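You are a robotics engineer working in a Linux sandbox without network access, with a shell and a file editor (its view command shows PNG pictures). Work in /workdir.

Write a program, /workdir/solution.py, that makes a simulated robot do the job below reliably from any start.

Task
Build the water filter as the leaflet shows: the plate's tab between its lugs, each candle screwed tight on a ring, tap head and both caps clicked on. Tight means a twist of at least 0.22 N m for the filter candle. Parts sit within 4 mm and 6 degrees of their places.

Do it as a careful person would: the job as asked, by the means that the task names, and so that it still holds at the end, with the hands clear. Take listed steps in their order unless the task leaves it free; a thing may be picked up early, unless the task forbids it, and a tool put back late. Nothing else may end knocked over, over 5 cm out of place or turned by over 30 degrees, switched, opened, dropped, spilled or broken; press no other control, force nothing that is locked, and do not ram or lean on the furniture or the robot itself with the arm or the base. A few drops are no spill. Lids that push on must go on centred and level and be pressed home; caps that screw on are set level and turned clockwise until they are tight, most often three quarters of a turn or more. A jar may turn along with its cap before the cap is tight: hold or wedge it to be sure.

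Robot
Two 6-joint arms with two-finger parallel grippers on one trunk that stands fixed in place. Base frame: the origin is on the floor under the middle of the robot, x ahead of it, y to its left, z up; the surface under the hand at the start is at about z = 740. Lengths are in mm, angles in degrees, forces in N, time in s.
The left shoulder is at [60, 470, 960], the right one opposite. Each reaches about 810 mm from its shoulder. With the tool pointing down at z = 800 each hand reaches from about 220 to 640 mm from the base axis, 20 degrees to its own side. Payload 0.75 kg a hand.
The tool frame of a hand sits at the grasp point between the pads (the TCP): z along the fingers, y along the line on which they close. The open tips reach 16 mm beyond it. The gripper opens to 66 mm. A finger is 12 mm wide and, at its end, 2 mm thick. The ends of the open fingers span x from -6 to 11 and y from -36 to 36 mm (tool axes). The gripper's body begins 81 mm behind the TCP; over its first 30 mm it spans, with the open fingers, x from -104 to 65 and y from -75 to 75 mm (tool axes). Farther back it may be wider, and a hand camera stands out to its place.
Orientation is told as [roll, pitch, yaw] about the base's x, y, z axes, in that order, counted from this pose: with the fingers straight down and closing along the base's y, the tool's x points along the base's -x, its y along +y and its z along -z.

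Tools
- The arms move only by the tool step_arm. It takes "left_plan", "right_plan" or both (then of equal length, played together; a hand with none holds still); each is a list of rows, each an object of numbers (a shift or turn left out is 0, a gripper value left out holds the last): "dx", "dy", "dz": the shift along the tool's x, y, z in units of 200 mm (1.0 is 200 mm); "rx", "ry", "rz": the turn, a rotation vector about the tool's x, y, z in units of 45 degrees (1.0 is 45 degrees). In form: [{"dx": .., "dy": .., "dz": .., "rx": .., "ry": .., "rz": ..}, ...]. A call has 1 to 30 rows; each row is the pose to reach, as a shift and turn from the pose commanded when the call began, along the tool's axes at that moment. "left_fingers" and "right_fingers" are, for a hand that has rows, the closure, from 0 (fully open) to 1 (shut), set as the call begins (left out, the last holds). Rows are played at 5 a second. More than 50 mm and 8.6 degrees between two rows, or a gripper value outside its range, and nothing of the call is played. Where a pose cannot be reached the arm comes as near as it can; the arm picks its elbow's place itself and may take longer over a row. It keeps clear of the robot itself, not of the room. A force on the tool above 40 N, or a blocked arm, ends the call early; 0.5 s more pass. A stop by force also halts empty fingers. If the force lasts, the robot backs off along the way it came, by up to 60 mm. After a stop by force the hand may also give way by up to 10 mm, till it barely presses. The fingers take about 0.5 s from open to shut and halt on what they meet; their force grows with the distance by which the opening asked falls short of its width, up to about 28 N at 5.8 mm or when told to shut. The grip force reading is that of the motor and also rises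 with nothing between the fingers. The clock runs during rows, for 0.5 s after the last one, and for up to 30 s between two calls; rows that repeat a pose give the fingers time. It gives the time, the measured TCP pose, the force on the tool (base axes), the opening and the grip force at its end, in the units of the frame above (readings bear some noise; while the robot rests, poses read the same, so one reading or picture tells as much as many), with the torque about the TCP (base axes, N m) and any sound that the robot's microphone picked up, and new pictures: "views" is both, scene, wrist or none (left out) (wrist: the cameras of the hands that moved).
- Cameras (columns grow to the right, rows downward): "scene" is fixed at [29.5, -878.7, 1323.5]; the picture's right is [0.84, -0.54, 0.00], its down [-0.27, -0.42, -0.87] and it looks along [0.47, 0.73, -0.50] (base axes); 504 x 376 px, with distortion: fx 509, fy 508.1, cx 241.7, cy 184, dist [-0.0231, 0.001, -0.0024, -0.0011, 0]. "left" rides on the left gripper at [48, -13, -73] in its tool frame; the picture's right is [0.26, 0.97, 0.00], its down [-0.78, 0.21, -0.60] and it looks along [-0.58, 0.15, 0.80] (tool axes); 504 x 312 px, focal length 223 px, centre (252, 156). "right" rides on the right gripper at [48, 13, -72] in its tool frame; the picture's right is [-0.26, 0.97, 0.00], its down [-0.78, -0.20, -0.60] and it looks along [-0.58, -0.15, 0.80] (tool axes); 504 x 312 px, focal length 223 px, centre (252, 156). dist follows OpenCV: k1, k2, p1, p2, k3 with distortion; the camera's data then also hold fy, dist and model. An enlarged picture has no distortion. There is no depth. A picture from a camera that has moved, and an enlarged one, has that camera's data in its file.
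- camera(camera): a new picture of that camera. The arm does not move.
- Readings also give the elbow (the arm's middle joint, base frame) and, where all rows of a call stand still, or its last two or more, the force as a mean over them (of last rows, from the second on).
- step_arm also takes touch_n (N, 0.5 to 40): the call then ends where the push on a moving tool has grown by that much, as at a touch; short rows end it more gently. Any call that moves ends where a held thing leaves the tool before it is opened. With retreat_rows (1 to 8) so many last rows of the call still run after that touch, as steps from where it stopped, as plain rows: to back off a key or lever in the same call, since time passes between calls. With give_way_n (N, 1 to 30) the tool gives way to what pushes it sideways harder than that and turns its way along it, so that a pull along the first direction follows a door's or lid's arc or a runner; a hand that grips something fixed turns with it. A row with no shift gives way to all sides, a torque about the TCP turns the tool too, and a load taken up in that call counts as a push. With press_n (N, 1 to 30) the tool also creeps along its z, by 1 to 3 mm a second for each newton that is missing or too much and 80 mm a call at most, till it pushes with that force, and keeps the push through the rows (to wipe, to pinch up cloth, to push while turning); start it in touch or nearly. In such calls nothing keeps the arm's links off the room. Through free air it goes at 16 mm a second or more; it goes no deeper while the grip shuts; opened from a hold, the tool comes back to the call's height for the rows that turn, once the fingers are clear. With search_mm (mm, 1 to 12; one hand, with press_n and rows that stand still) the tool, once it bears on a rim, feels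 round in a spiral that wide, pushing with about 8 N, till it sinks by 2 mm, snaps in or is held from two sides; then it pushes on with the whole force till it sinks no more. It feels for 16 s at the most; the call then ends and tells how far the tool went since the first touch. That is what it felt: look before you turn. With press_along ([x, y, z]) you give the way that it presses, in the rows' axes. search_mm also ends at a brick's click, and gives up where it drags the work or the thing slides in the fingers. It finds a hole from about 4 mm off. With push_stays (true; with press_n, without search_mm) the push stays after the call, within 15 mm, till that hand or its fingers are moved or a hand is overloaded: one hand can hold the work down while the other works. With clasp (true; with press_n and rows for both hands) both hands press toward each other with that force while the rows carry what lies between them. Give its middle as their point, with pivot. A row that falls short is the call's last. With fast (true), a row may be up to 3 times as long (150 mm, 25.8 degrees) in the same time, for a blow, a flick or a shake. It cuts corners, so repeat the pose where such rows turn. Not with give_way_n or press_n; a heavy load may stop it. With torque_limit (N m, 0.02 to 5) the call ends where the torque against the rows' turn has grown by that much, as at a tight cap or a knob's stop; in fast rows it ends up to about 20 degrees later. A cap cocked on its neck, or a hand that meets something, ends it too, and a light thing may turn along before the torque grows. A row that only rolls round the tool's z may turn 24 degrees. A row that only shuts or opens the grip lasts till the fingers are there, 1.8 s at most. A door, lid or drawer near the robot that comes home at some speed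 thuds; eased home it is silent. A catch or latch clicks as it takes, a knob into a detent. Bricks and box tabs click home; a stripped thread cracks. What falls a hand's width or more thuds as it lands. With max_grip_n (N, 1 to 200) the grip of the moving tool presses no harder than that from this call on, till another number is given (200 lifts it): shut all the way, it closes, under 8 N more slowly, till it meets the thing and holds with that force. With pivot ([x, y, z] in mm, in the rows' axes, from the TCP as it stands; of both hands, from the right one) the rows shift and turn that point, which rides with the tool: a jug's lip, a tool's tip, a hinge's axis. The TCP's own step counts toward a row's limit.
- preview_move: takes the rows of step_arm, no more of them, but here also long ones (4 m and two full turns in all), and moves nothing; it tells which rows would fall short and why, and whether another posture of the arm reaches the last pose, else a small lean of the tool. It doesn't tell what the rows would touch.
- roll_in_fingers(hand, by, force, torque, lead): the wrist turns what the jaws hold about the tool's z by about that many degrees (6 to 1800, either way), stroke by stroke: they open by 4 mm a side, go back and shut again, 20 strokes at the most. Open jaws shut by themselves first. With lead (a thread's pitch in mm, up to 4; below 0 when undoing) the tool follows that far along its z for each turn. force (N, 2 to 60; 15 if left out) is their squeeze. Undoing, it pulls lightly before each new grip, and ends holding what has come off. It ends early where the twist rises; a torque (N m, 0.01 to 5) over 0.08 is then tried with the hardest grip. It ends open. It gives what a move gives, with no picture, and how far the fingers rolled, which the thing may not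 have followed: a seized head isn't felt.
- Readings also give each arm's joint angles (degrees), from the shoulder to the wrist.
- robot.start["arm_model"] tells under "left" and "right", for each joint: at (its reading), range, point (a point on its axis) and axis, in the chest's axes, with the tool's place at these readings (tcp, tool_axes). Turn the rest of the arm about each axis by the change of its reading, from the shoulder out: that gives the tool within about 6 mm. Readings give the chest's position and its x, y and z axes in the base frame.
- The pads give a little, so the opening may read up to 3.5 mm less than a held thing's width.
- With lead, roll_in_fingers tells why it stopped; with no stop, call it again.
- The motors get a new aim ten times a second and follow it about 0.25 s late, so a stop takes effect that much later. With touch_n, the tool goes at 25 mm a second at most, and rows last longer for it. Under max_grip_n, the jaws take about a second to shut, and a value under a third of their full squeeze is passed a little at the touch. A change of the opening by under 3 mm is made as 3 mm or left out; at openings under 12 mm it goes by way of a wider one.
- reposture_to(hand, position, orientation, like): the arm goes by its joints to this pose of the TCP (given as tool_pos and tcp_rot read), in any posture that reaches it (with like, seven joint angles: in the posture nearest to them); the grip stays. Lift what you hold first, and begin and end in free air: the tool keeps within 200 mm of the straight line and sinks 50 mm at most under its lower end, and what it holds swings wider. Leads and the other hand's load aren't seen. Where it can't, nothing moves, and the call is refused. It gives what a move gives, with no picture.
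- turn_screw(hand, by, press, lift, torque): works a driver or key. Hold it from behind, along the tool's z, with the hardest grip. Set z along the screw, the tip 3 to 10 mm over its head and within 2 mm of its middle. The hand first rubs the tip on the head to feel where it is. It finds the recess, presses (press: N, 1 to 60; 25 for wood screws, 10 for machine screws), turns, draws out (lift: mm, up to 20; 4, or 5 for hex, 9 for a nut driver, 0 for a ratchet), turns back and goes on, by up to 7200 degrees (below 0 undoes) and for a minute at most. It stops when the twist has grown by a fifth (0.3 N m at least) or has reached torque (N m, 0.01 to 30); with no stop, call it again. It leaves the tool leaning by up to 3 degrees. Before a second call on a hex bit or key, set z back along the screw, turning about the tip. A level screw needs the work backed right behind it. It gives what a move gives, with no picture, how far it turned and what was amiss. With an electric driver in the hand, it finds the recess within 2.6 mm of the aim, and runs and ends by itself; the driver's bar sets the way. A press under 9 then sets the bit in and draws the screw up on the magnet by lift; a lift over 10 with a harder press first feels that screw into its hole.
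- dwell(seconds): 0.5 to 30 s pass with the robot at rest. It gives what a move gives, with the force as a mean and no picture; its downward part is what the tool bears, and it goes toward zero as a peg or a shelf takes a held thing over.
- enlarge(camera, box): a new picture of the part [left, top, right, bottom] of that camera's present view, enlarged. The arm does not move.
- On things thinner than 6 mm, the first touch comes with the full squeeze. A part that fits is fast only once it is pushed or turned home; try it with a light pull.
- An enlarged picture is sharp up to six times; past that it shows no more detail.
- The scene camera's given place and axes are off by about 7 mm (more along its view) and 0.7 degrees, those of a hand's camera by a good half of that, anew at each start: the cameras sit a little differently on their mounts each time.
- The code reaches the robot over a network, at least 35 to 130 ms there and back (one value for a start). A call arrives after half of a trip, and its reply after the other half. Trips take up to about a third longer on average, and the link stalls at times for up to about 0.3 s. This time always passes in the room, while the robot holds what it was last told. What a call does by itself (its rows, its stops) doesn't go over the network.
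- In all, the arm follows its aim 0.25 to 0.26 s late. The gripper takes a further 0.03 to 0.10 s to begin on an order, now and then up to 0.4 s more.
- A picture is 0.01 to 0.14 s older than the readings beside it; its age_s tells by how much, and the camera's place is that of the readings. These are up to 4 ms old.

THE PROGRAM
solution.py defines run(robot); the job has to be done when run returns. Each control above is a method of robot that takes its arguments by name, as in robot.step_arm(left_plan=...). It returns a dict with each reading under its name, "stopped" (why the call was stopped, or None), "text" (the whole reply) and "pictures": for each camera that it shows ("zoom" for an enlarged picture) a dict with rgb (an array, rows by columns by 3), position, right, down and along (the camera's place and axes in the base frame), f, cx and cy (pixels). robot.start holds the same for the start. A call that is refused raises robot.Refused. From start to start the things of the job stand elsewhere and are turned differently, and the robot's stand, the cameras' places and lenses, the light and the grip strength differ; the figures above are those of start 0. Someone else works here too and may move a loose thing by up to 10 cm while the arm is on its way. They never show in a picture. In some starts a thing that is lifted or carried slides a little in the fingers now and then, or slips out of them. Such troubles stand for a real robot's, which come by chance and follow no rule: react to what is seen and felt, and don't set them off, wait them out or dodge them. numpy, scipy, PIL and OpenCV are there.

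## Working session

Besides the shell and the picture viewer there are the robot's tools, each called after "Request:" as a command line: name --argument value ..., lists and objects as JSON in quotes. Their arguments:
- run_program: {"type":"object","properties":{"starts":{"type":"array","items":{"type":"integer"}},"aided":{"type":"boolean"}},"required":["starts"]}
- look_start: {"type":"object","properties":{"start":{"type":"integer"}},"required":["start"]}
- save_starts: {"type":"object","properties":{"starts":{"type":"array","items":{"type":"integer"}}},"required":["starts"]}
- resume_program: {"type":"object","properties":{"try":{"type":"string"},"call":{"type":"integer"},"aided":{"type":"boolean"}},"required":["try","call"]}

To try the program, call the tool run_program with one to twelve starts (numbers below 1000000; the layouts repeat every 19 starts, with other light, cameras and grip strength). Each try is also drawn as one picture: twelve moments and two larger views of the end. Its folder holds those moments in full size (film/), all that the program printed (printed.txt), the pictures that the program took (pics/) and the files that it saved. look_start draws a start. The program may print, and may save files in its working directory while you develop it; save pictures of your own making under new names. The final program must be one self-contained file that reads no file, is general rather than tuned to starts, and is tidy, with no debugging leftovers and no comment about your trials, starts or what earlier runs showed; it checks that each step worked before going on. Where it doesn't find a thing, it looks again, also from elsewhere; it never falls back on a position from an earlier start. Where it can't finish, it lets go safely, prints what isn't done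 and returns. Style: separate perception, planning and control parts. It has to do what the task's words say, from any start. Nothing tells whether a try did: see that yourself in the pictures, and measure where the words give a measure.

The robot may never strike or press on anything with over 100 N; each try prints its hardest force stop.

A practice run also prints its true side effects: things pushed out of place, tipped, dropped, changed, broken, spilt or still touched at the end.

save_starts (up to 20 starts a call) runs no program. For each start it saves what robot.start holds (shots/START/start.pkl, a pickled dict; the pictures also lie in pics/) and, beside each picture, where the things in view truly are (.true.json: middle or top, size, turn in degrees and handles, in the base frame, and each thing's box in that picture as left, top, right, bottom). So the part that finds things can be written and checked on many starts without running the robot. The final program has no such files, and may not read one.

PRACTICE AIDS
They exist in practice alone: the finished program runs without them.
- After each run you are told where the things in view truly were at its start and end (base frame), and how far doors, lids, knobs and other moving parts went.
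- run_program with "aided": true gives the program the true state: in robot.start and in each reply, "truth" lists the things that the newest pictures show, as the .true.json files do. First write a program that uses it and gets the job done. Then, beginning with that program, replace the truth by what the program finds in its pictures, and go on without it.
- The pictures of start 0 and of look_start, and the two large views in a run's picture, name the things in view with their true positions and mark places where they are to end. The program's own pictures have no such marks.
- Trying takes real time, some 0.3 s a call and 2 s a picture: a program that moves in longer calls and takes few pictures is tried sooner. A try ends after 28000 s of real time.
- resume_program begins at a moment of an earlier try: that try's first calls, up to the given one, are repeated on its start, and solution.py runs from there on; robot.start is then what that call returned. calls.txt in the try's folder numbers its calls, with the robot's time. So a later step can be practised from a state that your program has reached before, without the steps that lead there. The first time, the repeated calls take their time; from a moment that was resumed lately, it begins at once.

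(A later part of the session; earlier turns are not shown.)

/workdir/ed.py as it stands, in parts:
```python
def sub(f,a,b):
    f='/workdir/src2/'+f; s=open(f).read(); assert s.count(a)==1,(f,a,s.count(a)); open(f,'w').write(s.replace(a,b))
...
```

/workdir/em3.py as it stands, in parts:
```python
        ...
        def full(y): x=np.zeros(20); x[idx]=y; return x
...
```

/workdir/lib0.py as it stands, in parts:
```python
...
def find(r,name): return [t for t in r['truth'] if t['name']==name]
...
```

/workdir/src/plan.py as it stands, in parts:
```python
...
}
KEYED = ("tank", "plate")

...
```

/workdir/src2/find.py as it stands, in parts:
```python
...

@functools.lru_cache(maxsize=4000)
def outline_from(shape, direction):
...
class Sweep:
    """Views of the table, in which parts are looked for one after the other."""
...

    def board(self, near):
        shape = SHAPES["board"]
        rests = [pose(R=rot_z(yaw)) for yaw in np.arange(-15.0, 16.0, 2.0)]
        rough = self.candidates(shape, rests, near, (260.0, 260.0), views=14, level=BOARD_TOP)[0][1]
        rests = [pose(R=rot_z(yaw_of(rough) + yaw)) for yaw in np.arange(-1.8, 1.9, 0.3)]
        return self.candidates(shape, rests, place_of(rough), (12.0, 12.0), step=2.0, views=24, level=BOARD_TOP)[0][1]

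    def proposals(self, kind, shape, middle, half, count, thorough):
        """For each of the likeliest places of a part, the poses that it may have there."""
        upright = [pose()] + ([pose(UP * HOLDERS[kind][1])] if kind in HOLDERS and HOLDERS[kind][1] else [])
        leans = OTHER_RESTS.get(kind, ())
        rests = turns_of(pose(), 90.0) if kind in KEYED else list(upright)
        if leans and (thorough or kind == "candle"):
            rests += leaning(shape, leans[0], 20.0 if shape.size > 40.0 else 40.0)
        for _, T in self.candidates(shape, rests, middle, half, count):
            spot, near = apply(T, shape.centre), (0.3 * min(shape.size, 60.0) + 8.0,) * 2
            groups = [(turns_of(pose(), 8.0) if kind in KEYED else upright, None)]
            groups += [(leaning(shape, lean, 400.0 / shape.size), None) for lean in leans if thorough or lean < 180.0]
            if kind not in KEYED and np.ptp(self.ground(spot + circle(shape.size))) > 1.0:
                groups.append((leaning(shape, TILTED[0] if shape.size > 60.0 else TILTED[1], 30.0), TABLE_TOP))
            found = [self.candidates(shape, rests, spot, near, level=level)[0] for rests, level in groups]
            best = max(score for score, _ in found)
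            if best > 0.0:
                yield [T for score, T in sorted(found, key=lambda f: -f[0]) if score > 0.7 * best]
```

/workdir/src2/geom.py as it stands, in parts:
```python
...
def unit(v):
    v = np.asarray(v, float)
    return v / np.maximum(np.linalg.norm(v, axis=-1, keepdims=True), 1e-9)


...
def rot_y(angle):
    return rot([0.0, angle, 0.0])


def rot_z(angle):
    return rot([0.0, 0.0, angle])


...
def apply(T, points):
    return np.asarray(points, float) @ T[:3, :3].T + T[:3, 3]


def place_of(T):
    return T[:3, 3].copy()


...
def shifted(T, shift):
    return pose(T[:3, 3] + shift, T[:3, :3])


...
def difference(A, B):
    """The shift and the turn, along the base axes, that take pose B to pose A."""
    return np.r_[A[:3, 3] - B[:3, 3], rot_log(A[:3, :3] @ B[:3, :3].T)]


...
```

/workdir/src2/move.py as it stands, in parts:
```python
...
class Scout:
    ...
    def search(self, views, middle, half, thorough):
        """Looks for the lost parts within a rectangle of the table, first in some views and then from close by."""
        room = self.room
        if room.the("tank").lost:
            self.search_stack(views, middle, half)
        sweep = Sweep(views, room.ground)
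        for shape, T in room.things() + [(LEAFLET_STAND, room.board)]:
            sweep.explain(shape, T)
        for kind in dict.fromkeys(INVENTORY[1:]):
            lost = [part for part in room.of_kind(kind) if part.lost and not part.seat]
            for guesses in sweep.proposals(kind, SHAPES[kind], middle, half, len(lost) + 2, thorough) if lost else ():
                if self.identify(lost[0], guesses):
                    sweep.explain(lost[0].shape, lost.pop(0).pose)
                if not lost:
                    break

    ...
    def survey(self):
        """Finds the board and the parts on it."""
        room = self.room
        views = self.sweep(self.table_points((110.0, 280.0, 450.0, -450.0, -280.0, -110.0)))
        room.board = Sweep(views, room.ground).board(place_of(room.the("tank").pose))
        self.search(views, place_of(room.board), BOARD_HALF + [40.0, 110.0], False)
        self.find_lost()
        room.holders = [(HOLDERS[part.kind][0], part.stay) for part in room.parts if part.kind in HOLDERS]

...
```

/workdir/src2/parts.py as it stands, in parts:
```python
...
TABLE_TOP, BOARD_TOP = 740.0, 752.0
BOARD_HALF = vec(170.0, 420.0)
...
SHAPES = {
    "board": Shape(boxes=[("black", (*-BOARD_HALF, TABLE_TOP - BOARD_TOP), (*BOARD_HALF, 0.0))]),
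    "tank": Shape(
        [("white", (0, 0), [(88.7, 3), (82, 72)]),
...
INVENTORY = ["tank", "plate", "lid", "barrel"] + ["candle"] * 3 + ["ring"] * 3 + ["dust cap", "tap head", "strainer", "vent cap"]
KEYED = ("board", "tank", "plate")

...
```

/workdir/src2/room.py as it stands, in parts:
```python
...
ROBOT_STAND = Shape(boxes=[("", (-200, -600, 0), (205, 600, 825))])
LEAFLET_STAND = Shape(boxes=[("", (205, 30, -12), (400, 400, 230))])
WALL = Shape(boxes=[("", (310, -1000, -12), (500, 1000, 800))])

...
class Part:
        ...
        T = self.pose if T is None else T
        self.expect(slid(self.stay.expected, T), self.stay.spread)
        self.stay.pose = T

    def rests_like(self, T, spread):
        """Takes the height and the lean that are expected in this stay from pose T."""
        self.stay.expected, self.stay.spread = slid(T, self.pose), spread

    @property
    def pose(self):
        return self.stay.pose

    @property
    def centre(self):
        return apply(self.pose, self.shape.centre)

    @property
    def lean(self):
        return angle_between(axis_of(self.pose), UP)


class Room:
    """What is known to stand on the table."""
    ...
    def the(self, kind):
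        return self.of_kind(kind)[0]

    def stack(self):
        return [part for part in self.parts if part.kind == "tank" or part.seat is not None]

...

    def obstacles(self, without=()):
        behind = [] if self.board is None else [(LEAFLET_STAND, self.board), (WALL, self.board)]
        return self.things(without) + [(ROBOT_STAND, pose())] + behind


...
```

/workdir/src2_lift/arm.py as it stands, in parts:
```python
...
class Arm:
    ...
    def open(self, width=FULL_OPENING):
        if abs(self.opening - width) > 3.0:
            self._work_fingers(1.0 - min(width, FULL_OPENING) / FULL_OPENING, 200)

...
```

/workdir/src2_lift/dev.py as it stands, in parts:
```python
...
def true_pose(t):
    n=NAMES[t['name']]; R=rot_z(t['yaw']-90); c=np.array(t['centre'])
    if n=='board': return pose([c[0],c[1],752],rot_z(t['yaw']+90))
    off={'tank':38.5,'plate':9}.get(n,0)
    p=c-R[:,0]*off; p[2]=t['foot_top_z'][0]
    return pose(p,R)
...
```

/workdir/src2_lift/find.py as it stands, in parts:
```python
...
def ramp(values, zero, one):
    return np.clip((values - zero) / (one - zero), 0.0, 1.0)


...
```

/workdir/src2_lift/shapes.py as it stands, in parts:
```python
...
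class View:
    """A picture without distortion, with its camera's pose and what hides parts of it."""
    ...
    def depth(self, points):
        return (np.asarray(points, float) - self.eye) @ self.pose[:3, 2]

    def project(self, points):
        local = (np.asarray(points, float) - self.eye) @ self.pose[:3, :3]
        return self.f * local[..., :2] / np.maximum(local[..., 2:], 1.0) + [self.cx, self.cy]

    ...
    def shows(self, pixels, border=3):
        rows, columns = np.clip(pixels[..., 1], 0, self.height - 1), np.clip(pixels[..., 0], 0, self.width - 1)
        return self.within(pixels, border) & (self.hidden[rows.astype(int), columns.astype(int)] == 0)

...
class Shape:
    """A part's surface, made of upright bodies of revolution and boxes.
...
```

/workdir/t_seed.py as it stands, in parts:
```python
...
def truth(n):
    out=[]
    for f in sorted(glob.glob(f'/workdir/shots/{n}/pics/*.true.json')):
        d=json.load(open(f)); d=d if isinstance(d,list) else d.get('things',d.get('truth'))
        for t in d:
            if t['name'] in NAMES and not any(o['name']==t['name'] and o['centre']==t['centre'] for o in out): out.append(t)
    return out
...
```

Request:
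run_program --starts '[19,21,22,25,26,27,29,31,33,34,35,37]' --aided true

```text
start 19: the program ran to its end; ended at 365 s after 141 calls; force stops 0; side effects: none; picture: runs/039_start19/film.png
truly, at the start (base frame, mm): filter tank middle [483.0, -94.0, 848.0], turned -88.0 degrees; candle plate middle [514.0, 113.0, 780.0], turned -88.0 degrees; sealing ring middle [401.0, -212.0, 762.0], turned -88.0 degrees; sealing ring middle [403.0, -282.0, 762.0], turned -88.0 degrees; sealing ring middle [406.0, -352.0, 762.0], turned -88.0 degrees; filter barrel middle [571.0, -299.0, 819.0], turned -92.0 degrees; filter lid middle [359.0, 232.0, 766.0], turned -88.0 degrees; strainer cup middle [581.0, 346.0, 768.0], turned 53.0 degrees; filter candle middle [589.0, -439.0, 776.0], turned 11.0 degrees; filter candle middle [505.0, -441.0, 776.0], turned -34.0 degrees; filter candle middle [400.0, -433.0, 776.0], turned 108.0 degrees; dust cap middle [320.0, 97.0, 760.0], turned -13.0 degrees; tap head middle [338.0, -4.0, 766.0], turned -88.0 degrees; vent cap middle [351.0, -246.0, 761.0], turned -16.0 degrees; black work board middle [451.0, -95.0, 754.0], turned -88.0 degrees
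truly, at the end (base frame, mm): filter tank middle [483.0, -94.0, 848.0], turned -88.0 degrees; candle plate middle [514.0, 113.0, 780.0], turned -88.0 degrees; sealing ring middle [401.0, -212.0, 762.0], turned -88.0 degrees; sealing ring middle [403.0, -282.0, 762.0], turned -88.0 degrees; sealing ring middle [406.0, -352.0, 762.0], turned -88.0 degrees; filter barrel middle [571.0, -299.0, 819.0], turned -92.0 degrees; filter lid middle [359.0, 232.0, 766.0], turned -88.0 degrees; strainer cup middle [581.0, 346.0, 768.0], turned 53.0 degrees; filter candle middle [589.0, -439.0, 776.0], turned 11.0 degrees; filter candle middle [505.0, -441.0, 776.0], turned -34.0 degrees; filter candle middle [400.0, -433.0, 776.0], turned 108.0 degrees; dust cap middle [320.0, 97.0, 760.0], turned -13.0 degrees; tap head middle [338.0, -4.0, 766.0], turned -88.0 degrees; vent cap middle [351.0, -246.0, 761.0], turned -16.0 degrees; black work board middle [451.0, -95.0, 754.0], turned -88.0 degrees

start 21: the program ran to its end; ended at 361 s after 138 calls; force stops 0; side effects: none; picture: runs/039_start21/film.png
truly, at the start (base frame, mm): filter tank middle [585.0, 96.0, 848.0], turned -89.0 degrees; candle plate middle [620.0, 302.0, 780.0], turned -89.0 degrees; sealing ring middle [502.0, -21.0, 762.0], turned -89.0 degrees; sealing ring middle [503.0, -91.0, 762.0], turned -89.0 degrees; sealing ring middle [505.0, -161.0, 762.0], turned -89.0 degrees; filter barrel middle [678.0, -117.0, 819.0], turned 40.0 degrees; filter lid middle [475.0, 521.0, 765.0], turned 71.0 degrees; strainer cup middle [658.0, 491.0, 773.0], turned -22.0 degrees; filter candle middle [699.0, -288.0, 776.0], turned -162.0 degrees; filter candle middle [588.0, -274.0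, 803.0], turned -89.0 degrees; filter candle middle [493.0, -276.0, 803.0], turned -89.0 degrees; dust cap middle [434.0, 277.0, 760.0], turned -89.0 degrees; tap head middle [442.0, 188.0, 766.0], turned -89.0 degrees; vent cap middle [459.0, -68.0, 761.0], turned 30.0 degrees
truly, at the end (base frame, mm): filter tank middle [585.0, 96.0, 848.0], turned -89.0 degrees; candle plate middle [620.0, 302.0, 780.0], turned -89.0 degrees; sealing ring middle [502.0, -21.0, 762.0], turned -89.0 degrees; sealing ring middle [503.0, -91.0, 762.0], turned -89.0 degrees; sealing ring middle [505.0, -161.0, 762.0], turned -89.0 degrees; filter barrel middle [678.0, -117.0, 819.0], turned 40.0 degrees; filter lid middle [475.0, 521.0, 765.0], turned 71.0 degrees; strainer cup middle [658.0, 491.0, 773.0], turned -22.0 degrees; filter candle middle [699.0, -288.0, 776.0], turned -162.0 degrees; filter candle middle [588.0, -274.0, 803.0], turned -89.0 degrees; filter candle middle [493.0, -276.0, 803.0], turned -89.0 degrees; dust cap middle [434.0, 277.0, 760.0], turned -89.0 degrees; tap head middle [442.0, 188.0, 766.0], turned -89.0 degrees; vent cap middle [459.0, -68.0, 761.0], turned 30.0 degrees; black work board middle [554.0, 95.0, 754.0], turned -89.0 degrees

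start 22: the program ran to its end; ended at 2489 s after 1081 calls; force stops 0; side effects: none; picture: runs/039_start22/film.png
truly, at the start (base frame, mm): filter tank middle [468.0, 66.0, 848.0], turned -92.0 degrees; candle plate middle [514.0, 270.0, 780.0], turned -92.0 degrees; sealing ring middle [378.0, -46.0, 762.0], turned -92.0 degrees; sealing ring middle [376.0, -116.0, 762.0], turned -92.0 degrees; sealing ring middle [374.0, -186.0, 762.0], turned -92.0 degrees; filter barrel middle [571.0, -178.0, 819.0], turned -5.0 degrees; filter lid middle [343.0, 486.0, 765.0], turned 175.0 degrees; strainer cup middle [558.0, 459.0, 773.0], turned 24.0 degrees; filter candle middle [546.0, -306.0, 803.0], turned -92.0 degrees; filter candle middle [451.0, -303.0, 803.0], turned -92.0 degrees; filter candle middle [371.0, -322.0, 776.0], turned -115.0 degrees; dust cap middle [327.0, 255.0, 760.0], turned -92.0 degrees; tap head middle [329.0, 165.0, 766.0], turned -92.0 degrees; vent cap middle [307.0, -79.0, 761.0], turned -92.0 degrees; black work board middle [437.0, 67.0, 754.0], turned -92.0 degrees
truly, at the end (base frame, mm): filter tank middle [468.0, 66.0, 848.0], turned -92.0 degrees; candle plate middle [514.0, 270.0, 780.0], turned -92.0 degrees; sealing ring middle [378.0, -46.0, 762.0], turned -92.0 degrees; sealing ring middle [376.0, -116.0, 762.0], turned -92.0 degrees; sealing ring middle [374.0, -186.0, 762.0], turned -92.0 degrees; filter barrel middle [571.0, -178.0, 819.0], turned -5.0 degrees; filter lid middle [343.0, 486.0, 765.0], turned 175.0 degrees; strainer cup middle [558.0, 459.0, 773.0], turned 24.0 degrees; filter candle middle [546.0, -306.0, 803.0], turned -92.0 degrees; filter candle middle [451.0, -303.0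, 803.0], turned -92.0 degrees; filter candle middle [371.0, -322.0, 776.0], turned -115.0 degrees; dust cap middle [327.0, 255.0, 760.0], turned -92.0 degrees; tap head middle [329.0, 165.0, 766.0], turned -92.0 degrees; vent cap middle [307.0, -79.0, 761.0], turned -92.0 degrees
While finding the parts: the vent cap is not to be found.
While finding the parts: the vent cap is not to be found.
While finding the parts: the vent cap is not to be found.
While finding the parts: the vent cap is not to be found.
While finding the parts: the vent cap is not to be found.
While finding the parts: the vent cap is not to be found.
While finding the parts: the vent cap is not to be found.
While finding the parts: the vent cap is not to be found.
END 2

start 25: the program ran to its end; ended at 383 s after 163 calls; force stops 0; side effects: none; picture: runs/039_start25/film.png
truly, at the start (base frame, mm): filter tank middle [511.0, 59.0, 848.0], turned 87.0 degrees; candle plate middle [531.0, 260.0, 780.0], turned -93.0 degrees; sealing ring middle [390.0, -54.0, 762.0], turned -93.0 degrees; sealing ring middle [387.0, -124.0, 762.0], turned -93.0 degrees; sealing ring middle [384.0, -194.0, 762.0], turned -93.0 degrees; filter barrel middle [520.0, -160.0, 819.0], turned -93.0 degrees; filter lid middle [386.0, 392.0, 766.0], turned -93.0 degrees; strainer cup middle [528.0, 423.0, 773.0], turned -175.0 degrees; filter candle middle [553.0, -317.0, 803.0], turned -93.0 degrees; filter candle middle [465.0, -303.0, 776.0], turned -45.0 degrees; filter candle middle [363.0, -308.0, 803.0], turned -93.0 degrees; dust cap middle [344.0, 249.0, 760.0], turned -93.0 degrees; tap head middle [345.0, 158.0, 766.0], turned -93.0 degrees; vent cap middle [348.0, -73.0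, 761.0], turned -92.0 degrees; black work board middle [450.0, 58.0, 754.0], turned -93.0 degrees
truly, at the end (base frame, mm): filter tank middle [511.0, 59.0, 848.0], turned 87.0 degrees; candle plate middle [531.0, 260.0, 780.0], turned -93.0 degrees; sealing ring middle [390.0, -54.0, 762.0], turned -93.0 degrees; sealing ring middle [387.0, -124.0, 762.0], turned -93.0 degrees; sealing ring middle [384.0, -194.0, 762.0], turned -93.0 degrees; filter barrel middle [520.0, -160.0, 819.0], turned -93.0 degrees; filter lid middle [386.0, 392.0, 766.0], turned -93.0 degrees; strainer cup middle [528.0, 423.0, 773.0], turned -175.0 degrees; filter candle middle [553.0, -317.0, 803.0], turned -93.0 degrees; filter candle middle [465.0, -303.0, 776.0], turned -45.0 degrees; filter candle middle [363.0, -308.0, 803.0], turned -93.0 degrees; dust cap middle [344.0, 249.0, 760.0], turned -93.0 degrees; tap head middle [345.0, 158.0, 766.0], turned -93.0 degrees; vent cap middle [348.0, -73.0, 761.0], turned -92.0 degrees; black work board middle [450.0, 58.0, 754.0], turned -93.0 degrees
While calibrating the right arm: the tank has moved.
While calibrating the right arm: the tank has moved.
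While calibrating the right arm: the tank has moved.

start 26: the program ran to its end; ended at 374 s after 143 calls; force stops 0; side effects: none; picture: runs/039_start26/film.png
truly, at the start (base frame, mm): filter tank middle [587.0, 35.0, 848.0], turned -88.0 degrees; candle plate middle [618.0, 241.0, 780.0], turned -88.0 degrees; sealing ring middle [505.0, -84.0, 762.0], turned -88.0 degrees; sealing ring middle [508.0, -154.0, 762.0], turned -88.0 degrees; sealing ring middle [511.0, -224.0, 762.0], turned -88.0 degrees; filter barrel middle [644.0, -178.0, 819.0], turned -88.0 degrees; filter lid middle [462.0, 360.0, 766.0], turned -88.0 degrees; strainer cup middle [681.0, 495.0, 765.0], turned -177.0 degrees; filter candle middle [692.0, -305.0, 776.0], turned 57.0 degrees; filter candle middle [595.0, -335.0, 803.0], turned -88.0 degrees; filter candle middle [500.0, -339.0, 803.0], turned -88.0 degrees; dust cap middle [457.0, 205.0, 760.0], turned 118.0 degrees; tap head middle [442.0, 124.0, 766.0], turned -88.0 degrees; vent cap middle [457.0, -122.0, 761.0], turned 87.0 degrees; black work board middle [555.0, 33.0, 754.0], turned -88.0 degrees
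truly, at the end (base frame, mm): filter tank middle [587.0, 35.0, 848.0], turned -88.0 degrees; candle plate middle [618.0, 241.0, 780.0], turned -88.0 degrees; sealing ring middle [505.0, -84.0, 762.0], turned -88.0 degrees; sealing ring middle [508.0, -154.0, 762.0], turned -88.0 degrees; sealing ring middle [511.0, -224.0, 762.0], turned -88.0 degrees; filter barrel middle [644.0, -178.0, 819.0], turned -88.0 degrees; filter lid middle [462.0, 360.0, 766.0], turned -88.0 degrees; strainer cup middle [681.0, 495.0, 765.0], turned -177.0 degrees; filter candle middle [595.0, -335.0, 803.0], turned -88.0 degrees; filter candle middle [500.0, -339.0, 803.0], turned -88.0 degrees; dust cap middle [457.0, 205.0, 760.0], turned 118.0 degrees; tap head middle [442.0, 124.0, 766.0], turned -88.0 degrees; vent cap middle [457.0, -122.0, 761.0], turned 87.0 degrees; black work board middle [555.0, 33.0, 754.0], turned -88.0 degrees

start 27: the program ran to its end; ended at 360 s after 139 calls; force stops 0; side effects: none; picture: runs/039_start27/film.png
truly, at the start (base frame, mm): filter tank middle [475.0, -18.0, 848.0], turned -90.0 degrees; candle plate middle [514.0, 187.0, 780.0], turned -90.0 degrees; sealing ring middle [388.0, -133.0, 762.0], turned -90.0 degrees; sealing ring middle [388.0, -203.0, 762.0], turned -90.0 degrees; sealing ring middle [389.0, -273.0, 762.0], turned -90.0 degrees; filter barrel middle [547.0, -230.0, 819.0], turned 28.0 degrees; filter lid middle [340.0, 409.0, 764.0], turned -171.0 degrees; strainer cup middle [567.0, 344.0, 773.0], turned -36.0 degrees; filter candle middle [576.0, -384.0, 776.0], turned 111.0 degrees; filter candle middle [469.0, -388.0, 803.0], turned -90.0 degrees; filter candle middle [374.0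, -388.0, 803.0], turned -90.0 degrees; dust cap middle [331.0, 154.0, 760.0], turned -54.0 degrees; tap head middle [333.0, 77.0, 766.0], turned -90.0 degrees; vent cap middle [318.0, -168.0, 761.0], turned -90.0 degrees; black work board middle [443.0, -18.0, 754.0], turned -90.0 degrees
truly, at the end (base frame, mm): filter tank middle [475.0, -18.0, 848.0], turned -90.0 degrees; candle plate middle [514.0, 187.0, 780.0], turned -90.0 degrees; sealing ring middle [388.0, -133.0, 762.0], turned -90.0 degrees; sealing ring middle [388.0, -203.0, 762.0], turned -90.0 degrees; sealing ring middle [389.0, -273.0, 762.0], turned -90.0 degrees; filter barrel middle [547.0, -230.0, 819.0], turned 28.0 degrees; filter lid middle [340.0, 409.0, 764.0], turned -171.0 degrees; strainer cup middle [567.0, 344.0, 773.0], turned -36.0 degrees; filter candle middle [469.0, -388.0, 803.0], turned -90.0 degrees; filter candle middle [374.0, -388.0, 803.0], turned -90.0 degrees; dust cap middle [331.0, 154.0, 760.0], turned -54.0 degrees; tap head middle [333.0, 77.0, 766.0], turned -90.0 degrees; vent cap middle [318.0, -168.0, 761.0], turned -90.0 degrees; black work board middle [443.0, -18.0, 754.0], turned -90.0 degrees

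start 29: the program ran to its end; ended at 360 s after 138 calls; force stops 0; side effects: none; picture: runs/039_start29/film.png
truly, at the start (base frame, mm): filter tank middle [594.0, 90.0, 848.0], turned -90.0 degrees; candle plate middle [633.0, 295.0, 780.0], turned -90.0 degrees; sealing ring middle [508.0, -25.0, 762.0], turned -90.0 degrees; sealing ring middle [508.0, -95.0, 762.0], turned -90.0 degrees; sealing ring middle [509.0, -165.0, 762.0], turned -90.0 degrees; filter barrel middle [656.0, -135.0, 819.0], turned 158.0 degrees; filter lid middle [465.0, 507.0, 766.0], turned 163.0 degrees; strainer cup middle [685.0, 507.0, 773.0], turned 39.0 degrees; filter candle middle [684.0, -280.0, 803.0], turned -90.0 degrees; filter candle middle [596.0, -296.0, 776.0], turned 76.0 degrees; filter candle middle [494.0, -280.0, 803.0], turned -90.0 degrees; dust cap middle [447.0, 274.0, 760.0], turned -90.0 degrees; tap head middle [452.0, 184.0, 766.0], turned -90.0 degrees; vent cap middle [438.0, -61.0, 761.0], turned -90.0 degrees; black work board middle [563.0, 90.0, 754.0], turned -90.0 degrees
truly, at the end (base frame, mm): filter tank middle [594.0, 90.0, 848.0], turned -90.0 degrees; candle plate middle [633.0, 295.0, 780.0], turned -90.0 degrees; sealing ring middle [508.0, -25.0, 762.0], turned -90.0 degrees; sealing ring middle [508.0, -95.0, 762.0], turned -90.0 degrees; sealing ring middle [509.0, -165.0, 762.0], turned -90.0 degrees; filter barrel middle [656.0, -135.0, 819.0], turned 158.0 degrees; filter lid middle [465.0, 507.0, 766.0], turned 163.0 degrees; strainer cup middle [685.0, 507.0, 773.0], turned 39.0 degrees; filter candle middle [684.0, -280.0, 803.0], turned -90.0 degrees; filter candle middle [596.0, -296.0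, 776.0], turned 76.0 degrees; filter candle middle [494.0, -280.0, 803.0], turned -90.0 degrees; dust cap middle [447.0, 274.0, 760.0], turned -90.0 degrees; tap head middle [452.0, 184.0, 766.0], turned -90.0 degrees; vent cap middle [438.0, -61.0, 761.0], turned -90.0 degrees; black work board middle [563.0, 90.0, 754.0], turned -90.0 degrees

start 31: the program ran to its end; ended at 355 s after 137 calls; force stops 0; side effects: none; picture: runs/039_start31/film.png
truly, at the start (base frame, mm): filter tank middle [536.0, -10.0, 848.0], turned -88.0 degrees; candle plate middle [570.0, 196.0, 780.0], turned -88.0 degrees; sealing ring middle [453.0, -127.0, 762.0], turned -88.0 degrees; sealing ring middle [454.0, -197.0, 762.0], turned -88.0 degrees; sealing ring middle [456.0, -267.0, 762.0], turned -88.0 degrees; filter barrel middle [574.0, -249.0, 819.0], turned 1.0 degrees; filter lid middle [401.0, 404.0, 766.0], turned 177.0 degrees; strainer cup middle [631.0, 361.0, 773.0], turned -143.0 degrees; filter candle middle [634.0, -377.0, 803.0], turned -88.0 degrees; filter candle middle [537.0, -397.0, 776.0], turned 149.0 degrees; filter candle middle [459.0, -382.0, 776.0], turned 85.0 degrees; dust cap middle [384.0, 171.0, 760.0], turned -88.0 degrees; tap head middle [392.0, 81.0, 766.0], turned -88.0 degrees; vent cap middle [397.0, -147.0, 761.0], turned 18.0 degrees; black work board middle [504.0, -11.0, 754.0], turned -88.0 degrees
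truly, at the end (base frame, mm): filter tank middle [536.0, -10.0, 848.0], turned -88.0 degrees; candle plate middle [570.0, 196.0, 780.0], turned -88.0 degrees; sealing ring middle [453.0, -127.0, 762.0], turned -88.0 degrees; sealing ring middle [454.0, -197.0, 762.0], turned -88.0 degrees; sealing ring middle [456.0, -267.0, 762.0], turned -88.0 degrees; filter barrel middle [574.0, -249.0, 819.0], turned 1.0 degrees; filter lid middle [401.0, 404.0, 766.0], turned 177.0 degrees; strainer cup middle [631.0, 361.0, 773.0], turned -143.0 degrees; filter candle middle [634.0, -377.0, 803.0], turned -88.0 degrees; filter candle middle [537.0, -397.0, 776.0], turned 149.0 degrees; filter candle middle [459.0, -382.0, 776.0], turned 85.0 degrees; dust cap middle [384.0, 171.0, 760.0], turned -88.0 degrees; tap head middle [392.0, 81.0, 766.0], turned -88.0 degrees; vent cap middle [397.0, -147.0, 761.0], turned 18.0 degrees; black work board middle [504.0, -11.0, 754.0], turned -88.0 degrees

start 33: the program ran to its end; ended at 2045 s after 893 calls; force stops 0; side effects: none; picture: runs/039_start33/film.png
truly, at the start (base frame, mm): filter tank middle [464.0, -23.0, 848.0], turned -89.0 degrees; candle plate middle [501.0, 182.0, 780.0], turned -89.0 degrees; sealing ring middle [378.0, -139.0, 762.0], turned -89.0 degrees; sealing ring middle [379.0, -209.0, 762.0], turned -89.0 degrees; sealing ring middle [380.0, -279.0, 762.0], turned -89.0 degrees; filter barrel middle [507.0, -258.0, 819.0], turned 0.0 degrees; filter lid middle [369.0, 413.0, 764.0], turned -70.0 degrees; strainer cup middle [585.0, 420.0, 767.0], turned -110.0 degrees; filter candle middle [556.0, -392.0, 803.0], turned -89.0 degrees; filter candle middle [461.0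, -393.0, 803.0], turned -89.0 degrees; filter candle middle [366.0, -394.0, 803.0], turned -89.0 degrees; dust cap middle [316.0, 178.0, 760.0], turned 0.0 degrees; tap head middle [321.0, 71.0, 766.0], turned -89.0 degrees; vent cap middle [324.0, -186.0, 761.0], turned 75.0 degrees; black work board middle [432.0, -23.0, 754.0], turned -89.0 degrees
truly, at the end (base frame, mm): filter tank middle [464.0, -23.0, 848.0], turned -89.0 degrees; candle plate middle [501.0, 182.0, 780.0], turned -89.0 degrees; sealing ring middle [378.0, -139.0, 762.0], turned -89.0 degrees; sealing ring middle [379.0, -209.0, 762.0], turned -89.0 degrees; sealing ring middle [380.0, -279.0, 762.0], turned -89.0 degrees; filter barrel middle [507.0, -258.0, 819.0], turned 0.0 degrees; filter lid middle [369.0, 413.0, 764.0], turned -70.0 degrees; strainer cup middle [585.0, 420.0, 767.0], turned -110.0 degrees; filter candle middle [556.0, -392.0, 803.0], turned -89.0 degrees; filter candle middle [461.0, -393.0, 803.0], turned -89.0 degrees; filter candle middle [366.0, -394.0, 803.0], turned -89.0 degrees; dust cap middle [316.0, 178.0, 760.0], turned 0.0 degrees; tap head middle [321.0, 71.0, 766.0], turned -89.0 degrees; vent cap middle [324.0, -186.0, 761.0], turned 75.0 degrees
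While finding the parts: the strainer is not to be found.
While finding the parts: the strainer is not to be found.
While finding the parts: the strainer is not to be found.
While finding the parts: the strainer is not to be found.
While finding the parts: the strainer is not to be found.
While finding the parts: the strainer is not to be found.
While finding the parts: the strainer is not to be found.
While finding the parts: the strainer is not to be found.
END 2

start 34: the program ran to its end; ended at 357 s after 137 calls; force stops 0; side effects: none; picture: runs/039_start34/film.png
truly, at the start (base frame, mm): filter tank middle [522.0, 98.0, 848.0], turned -87.0 degrees; candle plate middle [552.0, 305.0, 780.0], turned -87.0 degrees; sealing ring middle [441.0, -21.0, 762.0], turned -87.0 degrees; sealing ring middle [444.0, -91.0, 762.0], turned -87.0 degrees; sealing ring middle [447.0, -160.0, 762.0], turned -87.0 degrees; filter barrel middle [632.0, -133.0, 819.0], turned -91.0 degrees; filter lid middle [396.0, 423.0, 766.0], turned -87.0 degrees; strainer cup middle [600.0, 490.0, 773.0], turned 101.0 degrees; filter candle middle [627.0, -267.0, 803.0], turned -87.0 degrees; filter candle middle [532.0, -272.0, 803.0], turned -87.0 degrees; filter candle middle [438.0, -276.0, 803.0], turned -87.0 degrees; dust cap middle [384.0, 282.0, 760.0], turned 26.0 degrees; tap head middle [376.0, 187.0, 766.0], turned -87.0 degrees; vent cap middle [373.0, -59.0, 761.0], turned -87.0 degrees; black work board middle [491.0, 97.0, 754.0], turned -87.0 degrees
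truly, at the end (base frame, mm): filter tank middle [522.0, 98.0, 848.0], turned -87.0 degrees; candle plate middle [552.0, 305.0, 780.0], turned -87.0 degrees; sealing ring middle [441.0, -21.0, 762.0], turned -87.0 degrees; sealing ring middle [444.0, -91.0, 762.0], turned -87.0 degrees; sealing ring middle [447.0, -160.0, 762.0], turned -87.0 degrees; filter barrel middle [632.0, -133.0, 819.0], turned -91.0 degrees; filter lid middle [396.0, 423.0, 766.0], turned -87.0 degrees; strainer cup middle [600.0, 490.0, 773.0], turned 101.0 degrees; filter candle middle [627.0, -267.0, 803.0], turned -87.0 degrees; filter candle middle [532.0, -272.0, 803.0], turned -87.0 degrees; filter candle middle [438.0, -276.0, 803.0], turned -87.0 degrees; dust cap middle [384.0, 282.0, 760.0], turned 26.0 degrees; tap head middle [376.0, 187.0, 766.0], turned -87.0 degrees; vent cap middle [373.0, -59.0, 761.0], turned -87.0 degrees; black work board middle [491.0, 97.0, 754.0], turned -87.0 degrees

start 35: the program ran to its end; ended at 362 s after 137 calls; force stops 0; side effects: none; picture: runs/039_start35/film.png
truly, at the start (base frame, mm): filter tank middle [537.0, 83.0, 848.0], turned -92.0 degrees; candle plate middle [583.0, 287.0, 780.0], turned -92.0 degrees; sealing ring middle [447.0, -29.0, 762.0], turned -92.0 degrees; sealing ring middle [445.0, -99.0, 762.0], turned -92.0 degrees; sealing ring middle [442.0, -169.0, 762.0], turned -92.0 degrees; filter barrel middle [579.0, -133.0, 819.0], turned -92.0 degrees; filter lid middle [437.0, 417.0, 766.0], turned -92.0 degrees; strainer cup middle [632.0, 492.0, 773.0], turned -171.0 degrees; filter candle middle [613.0, -290.0, 803.0], turned -92.0 degrees; filter candle middle [504.0, -265.0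, 776.0], turned 40.0 degrees; filter candle middle [424.0, -283.0, 803.0], turned -92.0 degrees; dust cap middle [382.0, 271.0, 760.0], turned -101.0 degrees; tap head middle [399.0, 183.0, 766.0], turned -92.0 degrees; vent cap middle [388.0, -45.0, 761.0], turned 134.0 degrees; black work board middle [506.0, 84.0, 754.0], turned -92.0 degrees
truly, at the end (base frame, mm): filter tank middle [537.0, 83.0, 848.0], turned -92.0 degrees; candle plate middle [583.0, 287.0, 780.0], turned -92.0 degrees; sealing ring middle [447.0, -29.0, 762.0], turned -92.0 degrees; sealing ring middle [445.0, -99.0, 762.0], turned -92.0 degrees; sealing ring middle [442.0, -169.0, 762.0], turned -92.0 degrees; filter barrel middle [579.0, -133.0, 819.0], turned -92.0 degrees; filter lid middle [437.0, 417.0, 766.0], turned -92.0 degrees; strainer cup middle [632.0, 492.0, 773.0], turned -171.0 degrees; filter candle middle [613.0, -290.0, 803.0], turned -92.0 degrees; filter candle middle [504.0, -265.0, 776.0], turned 40.0 degrees; filter candle middle [424.0, -283.0, 803.0], turned -92.0 degrees; dust cap middle [382.0, 271.0, 760.0], turned -101.0 degrees; tap head middle [399.0, 183.0, 766.0], turned -92.0 degrees; vent cap middle [388.0, -45.0, 761.0], turned 134.0 degrees; black work board middle [506.0, 84.0, 754.0], turned -92.0 degrees

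start 37: the program ran to its end; ended at 364 s after 139 calls; force stops 0; side effects: none; picture: runs/039_start37/film.png
truly, at the start (base frame, mm): filter tank middle [531.0, 52.0, 848.0], turned -93.0 degrees; candle plate middle [580.0, 255.0, 780.0], turned -93.0 degrees; sealing ring middle [439.0, -58.0, 762.0], turned -93.0 degrees; sealing ring middle [435.0, -128.0, 762.0], turned -93.0 degrees; sealing ring middle [432.0, -198.0, 762.0], turned -93.0 degrees; filter barrel middle [569.0, -165.0, 819.0], turned -93.0 degrees; filter lid middle [435.0, 387.0, 766.0], turned -93.0 degrees; strainer cup middle [584.0, 451.0, 773.0], turned 51.0 degrees; filter candle middle [620.0, -322.0, 776.0], turned -74.0 degrees; filter candle middle [530.0, -301.0, 776.0], turned 38.0 degrees; filter candle middle [411.0, -312.0, 803.0], turned -93.0 degrees; dust cap middle [393.0, 244.0, 760.0], turned -93.0 degrees; tap head middle [394.0, 154.0, 766.0], turned -93.0 degrees; vent cap middle [367.0, -90.0, 761.0], turned -93.0 degrees; black work board middle [499.0, 54.0, 754.0], turned -93.0 degrees
truly, at the end (base frame, mm): filter tank middle [531.0, 52.0, 848.0], turned -93.0 degrees; candle plate middle [580.0, 255.0, 780.0], turned -93.0 degrees; sealing ring middle [439.0, -58.0, 762.0], turned -93.0 degrees; sealing ring middle [435.0, -128.0, 762.0], turned -93.0 degrees; sealing ring middle [432.0, -198.0, 762.0], turned -93.0 degrees; filter barrel middle [569.0, -165.0, 819.0], turned -93.0 degrees; filter lid middle [435.0, 387.0, 766.0], turned -93.0 degrees; strainer cup middle [584.0, 451.0, 773.0], turned 51.0 degrees; filter candle middle [620.0, -322.0, 776.0], turned -74.0 degrees; filter candle middle [530.0, -301.0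, 776.0], turned 38.0 degrees; filter candle middle [411.0, -312.0, 803.0], turned -93.0 degrees; dust cap middle [393.0, 244.0, 760.0], turned -93.0 degrees; tap head middle [394.0, 154.0, 766.0], turned -93.0 degrees; vent cap middle [367.0, -90.0, 761.0], turned -93.0 degrees; black work board middle [499.0, 54.0, 754.0], turned -93.0 degrees
```

```bash
cd /workdir
for d in runs/039_*; do echo $d $(grep '^   board' $d/log.txt | sed 's/752.0 lean 0.0//g') $(grep -c 'identify.*False' $d/log.txt) $(grep '^   tank' $d/log.txt | cut -c14-32); done; grep "vent cap" runs/039_start22/log.txt | head -12 | cut -c1-150; grep "strainer" runs/039_start33/log.txt | head -12 | cut -c1-150; head -24 runs/039_start25/log.txt | cut -c1-100
```

```text
runs/039_start19 board [447.8 -98.9 yaw 1.9] [451.0 -95.0 yaw 2.0] 0 [-4.3 -4.3 0. ] l
runs/039_start21 0 [-0.5 3.3 0.1] l
runs/039_start22 77
runs/039_start25 board [447.0 63.5 yaw -1.8] [450.0 58.0 yaw -3.0] 0 [-5.6 6.5 -0. ] l
runs/039_start26 board [555.0 26.2 yaw 1.6] [555.0 33.0 yaw 2.0] 1 [-1.5 -8.2 0.1] l
runs/039_start27 board [442.3 -14.6 yaw 0.1] [443.0 -18.0 yaw 0.0] 0 [-2. 3.4 0. ] l
runs/039_start29 board [555.7 84.2 yaw 0.2] [563.0 90.0 yaw 0.0] 0 [-6.5 -5.5 0.1] l
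runs/039_start31 board [508.5 -9.9 yaw 1.8] [504.0 -11.0 yaw 2.0] 0 [ 1.9 0.3 -0. ] l
runs/039_start33 51
runs/039_start34 board [491.8 97.7 yaw 2.7] [491.0 97.0 yaw 3.0] 0 [0.9 1.5 0.1] lean
runs/039_start35 board [503.1 87.4 yaw -1.6] [506.0 84.0 yaw -2.0] 0 [-4.3 4.4 0.1] l
runs/039_start37 board [500.6 60.0 yaw -1.8] [499.0 54.0 yaw -3.0] 0 [ 0.3 8.4 -0. ] l
  m162 vent cap 0.21/1.00 d [  1.7 -11.8  -5.1 -11.2   5.4   0.9] 0.1s
  m163 vent cap 0.30/1.00 d [ -2.4 -16.1  -0.5  -2.6  -0.4  -1.8] 0.1s
  m164 vent cap 0.15/1.00 d [-5.5 15.9 -0.9 -1.3  0.9  1.7] 0.1s
  m165 vent cap 0.17/1.00 d [-4.  -6.  -1.9 -5.   3.1  3.3] 0.1s
  m166 vent cap 0.35/1.00 d [-2.8 -2.3  0.1  5.5  8.1  1. ] 0.2s
  m167 vent cap 0.26/1.00 d [-5.6 -7.6  1.3 -3.2  5.5  0.8] 0.3s
  m168 vent cap 0.22/1.00 d [-4.  18.8  0.2 -4.3  3.3 -8.5] 0.2s
  m169 vent cap 0.21/1.00 d [-4.9 14.1 -1.2 -2.5  1.8 -5.9] 0.3s
  m170 vent cap 0.35/1.00 d [-1.  -4.3 -1.2 -1.1  3.   0.2] 0.2s
  m171 vent cap 0.28/1.00 d [ -0.5 -11.2  -3.4  -5.1  -0.7  -3.5] 0.1s
  m172 vent cap 0.18/1.00 d [-5.1 16.6 -1.1 -0.9  0.6  0.2] 0.3s
  m173 vent cap 0.16/1.00 d [-8.2 15.   1.  -3.1  2.1 -1.8] 0.2s
  m127 strainer 0.17/1.00 d [-4.4 -1.7  2.2 -0.6 -1.4 -2.4] 0.2s
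  m128 strainer 0.09/0.98 d [-19.4   8.6  -1.6   3.5   1.9  -0. ] 0.2s
  m129 strainer 0.13/1.00 d [-8.6 -7.5 -1.9 -0.1  0.3  1.4] 0.2s
  m130 strainer 0.20/1.00 d [-0.2  8.6 -7.2  0.7  2.5  0.8] 0.2s
  m131 strainer 0.10/1.00 d [-6.6 15.   0.7  6.1  1.5 -0. ] 0.2s
  m132 strainer 0.11/1.00 d [-3.8 12.4 -2.6  0.4  0.9 -1.5] 0.3s
  m133 strainer 0.19/1.00 d [ 2.5  2.8 -3.3 -0.5 -3.6  3.4] 0.3s
  m134 strainer 0.20/1.00 d [ 3.1 -3.5 -7.7 -0.6  4.   0.1] 0.1s
  m135 strainer 0.15/1.00 d [-4.7  1.   4.5  1.9  7.7  1.2] 0.1s
 < identify ('strainer', False, 2, '[726.5 178.9 774.9 lean 80.0 yaw 165.0]', '[0.0 0.0 752.0 lean 0.0 yaw 0.0]') 2s
  m136 strainer 0.09/1.00 d [ 7.  -0.8 -3.1 -1.7 -1.1 -1.2] 0.3s
  m137 strainer 0.10/1.00 d [ 9.3  2.6 -2.6  2.  -0.2  1.8] 0.2s
== step 0 calibrating the right arm call 0 t 1.0
 < feel_empty_grip 0.0 0s
  m1 tank 0.56/1.00 d [  5.5 -12.2   5.7  -2.   -4.7   1.3] 0.1s
  m2 tank 0.56/1.00 d [ 0. -0.  0. -0. -0. -0.] 1.1s
  m3 tank 0.32/0.73 d [-3.8 -1.9 -1.  -1.6 -2.5  0.4] 0.2s
While calibrating the right arm: the tank has moved.
 < feel_empty_grip 0.0 0s
  m4 tank 0.57/1.00 d [ 13.6 -10.9   6.7  -1.9  -4.8   1.4] 0.1s
  m5 tank 0.57/1.00 d [ 0. -0.  0. -0. -0. -0.] 2.2s
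  m6 tank 0.36/0.74 d [-3.2 -5.6  1.2 -2.1 -3.9  0.5] 0.1s
While calibrating the right arm: the tank has moved.
 < feel_empty_grip 0.0 0s
  m7 tank 0.60/1.00 d [  5.6 -12.3   5.4  -2.   -4.7   1.3] 0.2s
  m8 tank 0.60/1.00 d [ 0. -0.  0. -0. -0.  0.] 1.5s
  m9 tank 0.35/0.72 d [-3.  -1.8 -0.9 -1.3 -3.6 -0. ] 0.1s
While calibrating the right arm: the tank has moved.
 < feel_empty_grip 0.0 0s
  m10 tank 0.62/1.00 d [  5.9 -12.1   5.3  -2.   -4.7   1.3] 0.2s
  m11 tank 0.62/1.00 d [ 0. -0.  0. -0. -0. -0.] 1.3s
  m12 tank 0.48/0.74 d [-3.8 -4.7  0.3 -2.7 -4.3  0.6] 0.2s
  m13 tank 0.61/0.75 d [ 1.5  1.4  5.   0.1 -0.8 -0.6] 0.1s
  m14 tank 0.56/0.83 d [-1.9  1.2 -0.4  0.5  0.4  0.3] 0.1s
  m15 tank 0.66/0.90 d [-1.1 -1.1 -0.7 -0.5  0.1 -0.1] 0.1s
  m16 tank 0.53/0.93 d [ 0.1  0.4  0.3  0.3  0.1 -0.1] 0.1s
```

```bash
cd /workdir; cat > t_board.py <<'E'
import sys; sys.path[:0]=['/workdir/src2','/workdir']
from job import *
from dev import *
import glob
def load(d):
    vs,tank,tr=pickle.load(open(d+'/views.pkl','rb')); views=[]
    for v in vs:
        w=View(v,v['pose']); w.hidden=v['hidden']; views.append(w)
    n=int(d.split('start')[-1])%19
    from t_seed import truth
    T=truth(n); B=[true_pose(t) for t in T if t['name']=='black work board'][0]; K=[true_pose(t) for t in T if t['name']=='filter tank'][0]
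    return views,tank,shifted(B,(place_of(tank)-place_of(K))*[1,1,0])
if __name__=='__main__':
    ims=[]
    for d in sorted(glob.glob('runs/039_*')):
        views,tank,B=load(d); t=time.time()
        T=Sweep(views,Room().ground).board(place_of(tank)); print(d,len(views),difference(T,B)[[0,1,5]],'%.1fs'%(time.time()-t),flush=True)
        if d[-2:] in ('22','33','29','19'):
            X,Y=np.meshgrid(np.arange(850,150,-2.),np.arange(700,-700,-2.),indexing='ij'); P=np.stack([X,Y,0*X+752],-1); S=[]
            for v in views:
                px=v.project(P); ok=v.shows(px)&(v.depth(P)>30)
                im=cv2.remap(v.rgb[...,::-1].copy(),px[...,0].astype('f'),px[...,1].astype('f'),1).astype('f'); im[~ok]=np.nan; S.append(im)
            im=np.nan_to_num(np.nanmedian(S,0)).astype(np.uint8)
            c=apply(T,[[170,420,0],[170,-420,0],[-170,-420,0],[-170,420,0]]); cv2.polylines(im,[np.c_[(700-c[:,1])/2,(850-c[:,0])/2].astype(np.int32)],True,(0,0,255)); ims.append(im)
    cv2.imwrite('/tmp/a.png',np.vstack([np.hstack(ims[:2]),np.hstack(ims[2:])]))
E
python3 t_board.py 2>&1 | grep -v Warn
```

```text
runs/039_start19 18 [ 0.5  0.3 -0.1] 6.3s
  im=np.nan_to_num(np.nanmedian(S,0)).astype(np.uint8)
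runs/039_start21 18 [ 1.5 -0.3  0.6] 7.0s
runs/039_start22 18 [ 331.5 -176.3    1.2] 5.6s
runs/039_start25 18 [ 2.6 -1.   1.2] 2.7s
runs/039_start26 18 [ 0.5  1.3 -0.4] 8.0s
runs/039_start27 18 [ 0.5 -0.   0.1] 5.1s
runs/039_start29 18 [-0.5  0.   0.2] 6.3s
runs/039_start31 18 [ 2.5  0.3 -0.2] 3.9s
runs/039_start33 18 [ 312.5 -133.3   -2.2] 3.8s
runs/039_start34 18 [-0.6 -1.  -0.3] 7.1s
runs/039_start35 18 [ 1.5 -0.3  0.4] 5.7s
runs/039_start37 18 [ 0.4 -2.   1.2] 4.3s
```

View /tmp/a.png

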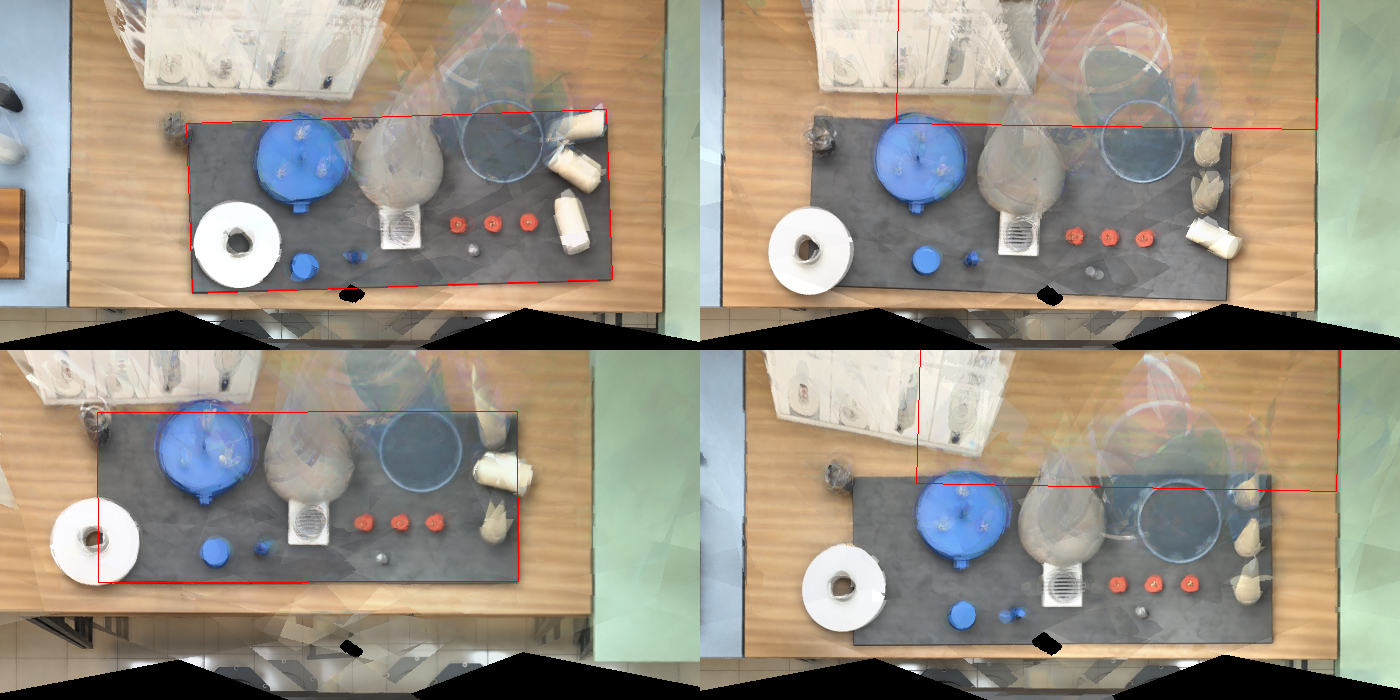

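```bash
cd /workdir; python3 - <<'E'
from ed import *
s=open('src2/find.py').read()
a=s.index('    def board(self, near)'); b=s.index('    def proposals')
s=s[:a]+s[b:]
s=s.replace('''@functools.lru_cache(maxsize=4000)''','''def find_board(views, near):
    """The pose of the dark rectangle that stands out best in a map of the table round a point."""
    step, band = 2.0, 5
    xs, ys = np.arange(-450.0, 450.0, step), np.arange(-720.0, 720.0, step)
    points = np.stack([*np.meshgrid(near[0] + xs, near[1] + ys, indexing="ij"), np.full((len(xs), len(ys)), BOARD_TOP)], -1)
    dark, weight = np.zeros(points.shape[:2]), np.full(points.shape[:2], 1e-6)
    for view in views:
        pixels = view.project(points)
        colours = view.colours(pixels)
        steep = view.shows(pixels) * (view.depth(points) > 30.0) * np.maximum(unit(view.eye - points)[..., 2], 0.0) ** 4
        dark += steep * ramp(colours.max(-1) + 1.5 * np.ptp(colours, axis=-1), 230.0, 150.0)
        weight += steep
    dark = np.where(weight > 1e-4, dark / weight, 0.4).astype(np.float32)
    best = -np.inf, None
    for yaw in np.arange(-20.0, 20.0, 0.25):
        middle = len(ys) / 2, len(xs) / 2
        square = cv2.warpAffine(dark, cv2.getRotationMatrix2D(middle, -yaw, 1.0), dark.shape[::-1])
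        inner, whole, outer = (cv2.boxFilter(square, -1, (int(BOARD_HALF[1]) + 1 + grow, int(BOARD_HALF[0]) + 1 + grow),
                                             normalize=False, borderType=cv2.BORDER_CONSTANT) for grow in (-2 * band, 0, 2 * band))
        _, score, _, (column, row) = cv2.minMaxLoc(2.0 * whole - inner - outer + 0.05 * whole)
        T = pose([*near[:2], BOARD_TOP], rot_z(yaw)) @ pose([xs[row], ys[column], 0.0])
        best = max(best, (score, T), key=lambda found: found[0])
    return best[1]


@functools.lru_cache(maxsize=4000)''')
open('src2/find.py','w').write(s)
sub('move.py','Sweep(views, room.ground).board(place_of(room.the("tank").pose))','find_board(views, place_of(room.the("tank").pose))')
sub('parts.py','''    "board": Shape(boxes=[("black", (*-BOARD_HALF, TABLE_TOP - BOARD_TOP), (*BOARD_HALF, 0.0))]),\n''','')
sub('parts.py','KEYED = ("board", "tank", "plate")','KEYED = ("tank", "plate")')
sub('room.py','''LEAFLET_STAND = Shape(boxes=[("", (205, 30, -12), (400, 400, 230))])
''','''LEAFLET_STAND, LEAFLET_POSE = Shape(boxes=[("", (0, -60, 0), (150, 600, 330))]), pose([185.0, 0.0, -12.0], rot_y(22.0))
''')
sub('room.py','[(LEAFLET_STAND, self.board), (WALL, self.board)]','[self.leaflet, (WALL, self.board)]')
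sub('room.py','''    def obstacles(self''','''    @property
    def leaflet(self):
        return LEAFLET_STAND, self.board @ LEAFLET_POSE

    def obstacles(self''')
sub('move.py','[(LEAFLET_STAND, room.board)]','[room.leaflet]')
sub('haul.py','[(LEAFLET_STAND, room.board)]','[room.leaflet]')
E
sed -i 's/T=Sweep(views,Room().ground).board(place_of(tank))/T=find_board(views,place_of(tank))/; s/if d\[-2:\] in (.*$/if 0:/; /cv2.imwrite/d' t_board.py; python3 t_board.py 2>&1 | grep -v Warn; python3 mont.py 3 0.8 runs/039_start25/m002tank.jpg runs/039_start25/m003tank.jpg runs/039_start25/m012tank.jpg
```

```text
runs/039_start19 18 [ 0.4  2.2 -0.2] 3.1s
runs/039_start21 18 [-2.4 -2.2  0.5] 2.4s
runs/039_start22 18 [-0.5  0.1  0. ] 1.9s
runs/039_start25 18 [ 0.4 -2.3  1.3] 4.2s
runs/039_start26 18 [-1.5  1.1 -0.2] 4.7s
runs/039_start27 18 [ 0.5 -0.3  0.2] 2.4s
runs/039_start29 18 [-2.5  0.   0. ] 3.2s
runs/039_start31 18 [ 0.5  0.2 -0.2] 1.9s
runs/039_start33 18 [ 0.5  0.1 -0.5] 1.9s
runs/039_start34 18 [-2.4 -2.4 -0.3] 5.0s
runs/039_start35 18 [-0.5 -0.5  0.5] 5.5s
runs/039_start37 18 [ 0.5 -1.6  1. ] 2.6s
```

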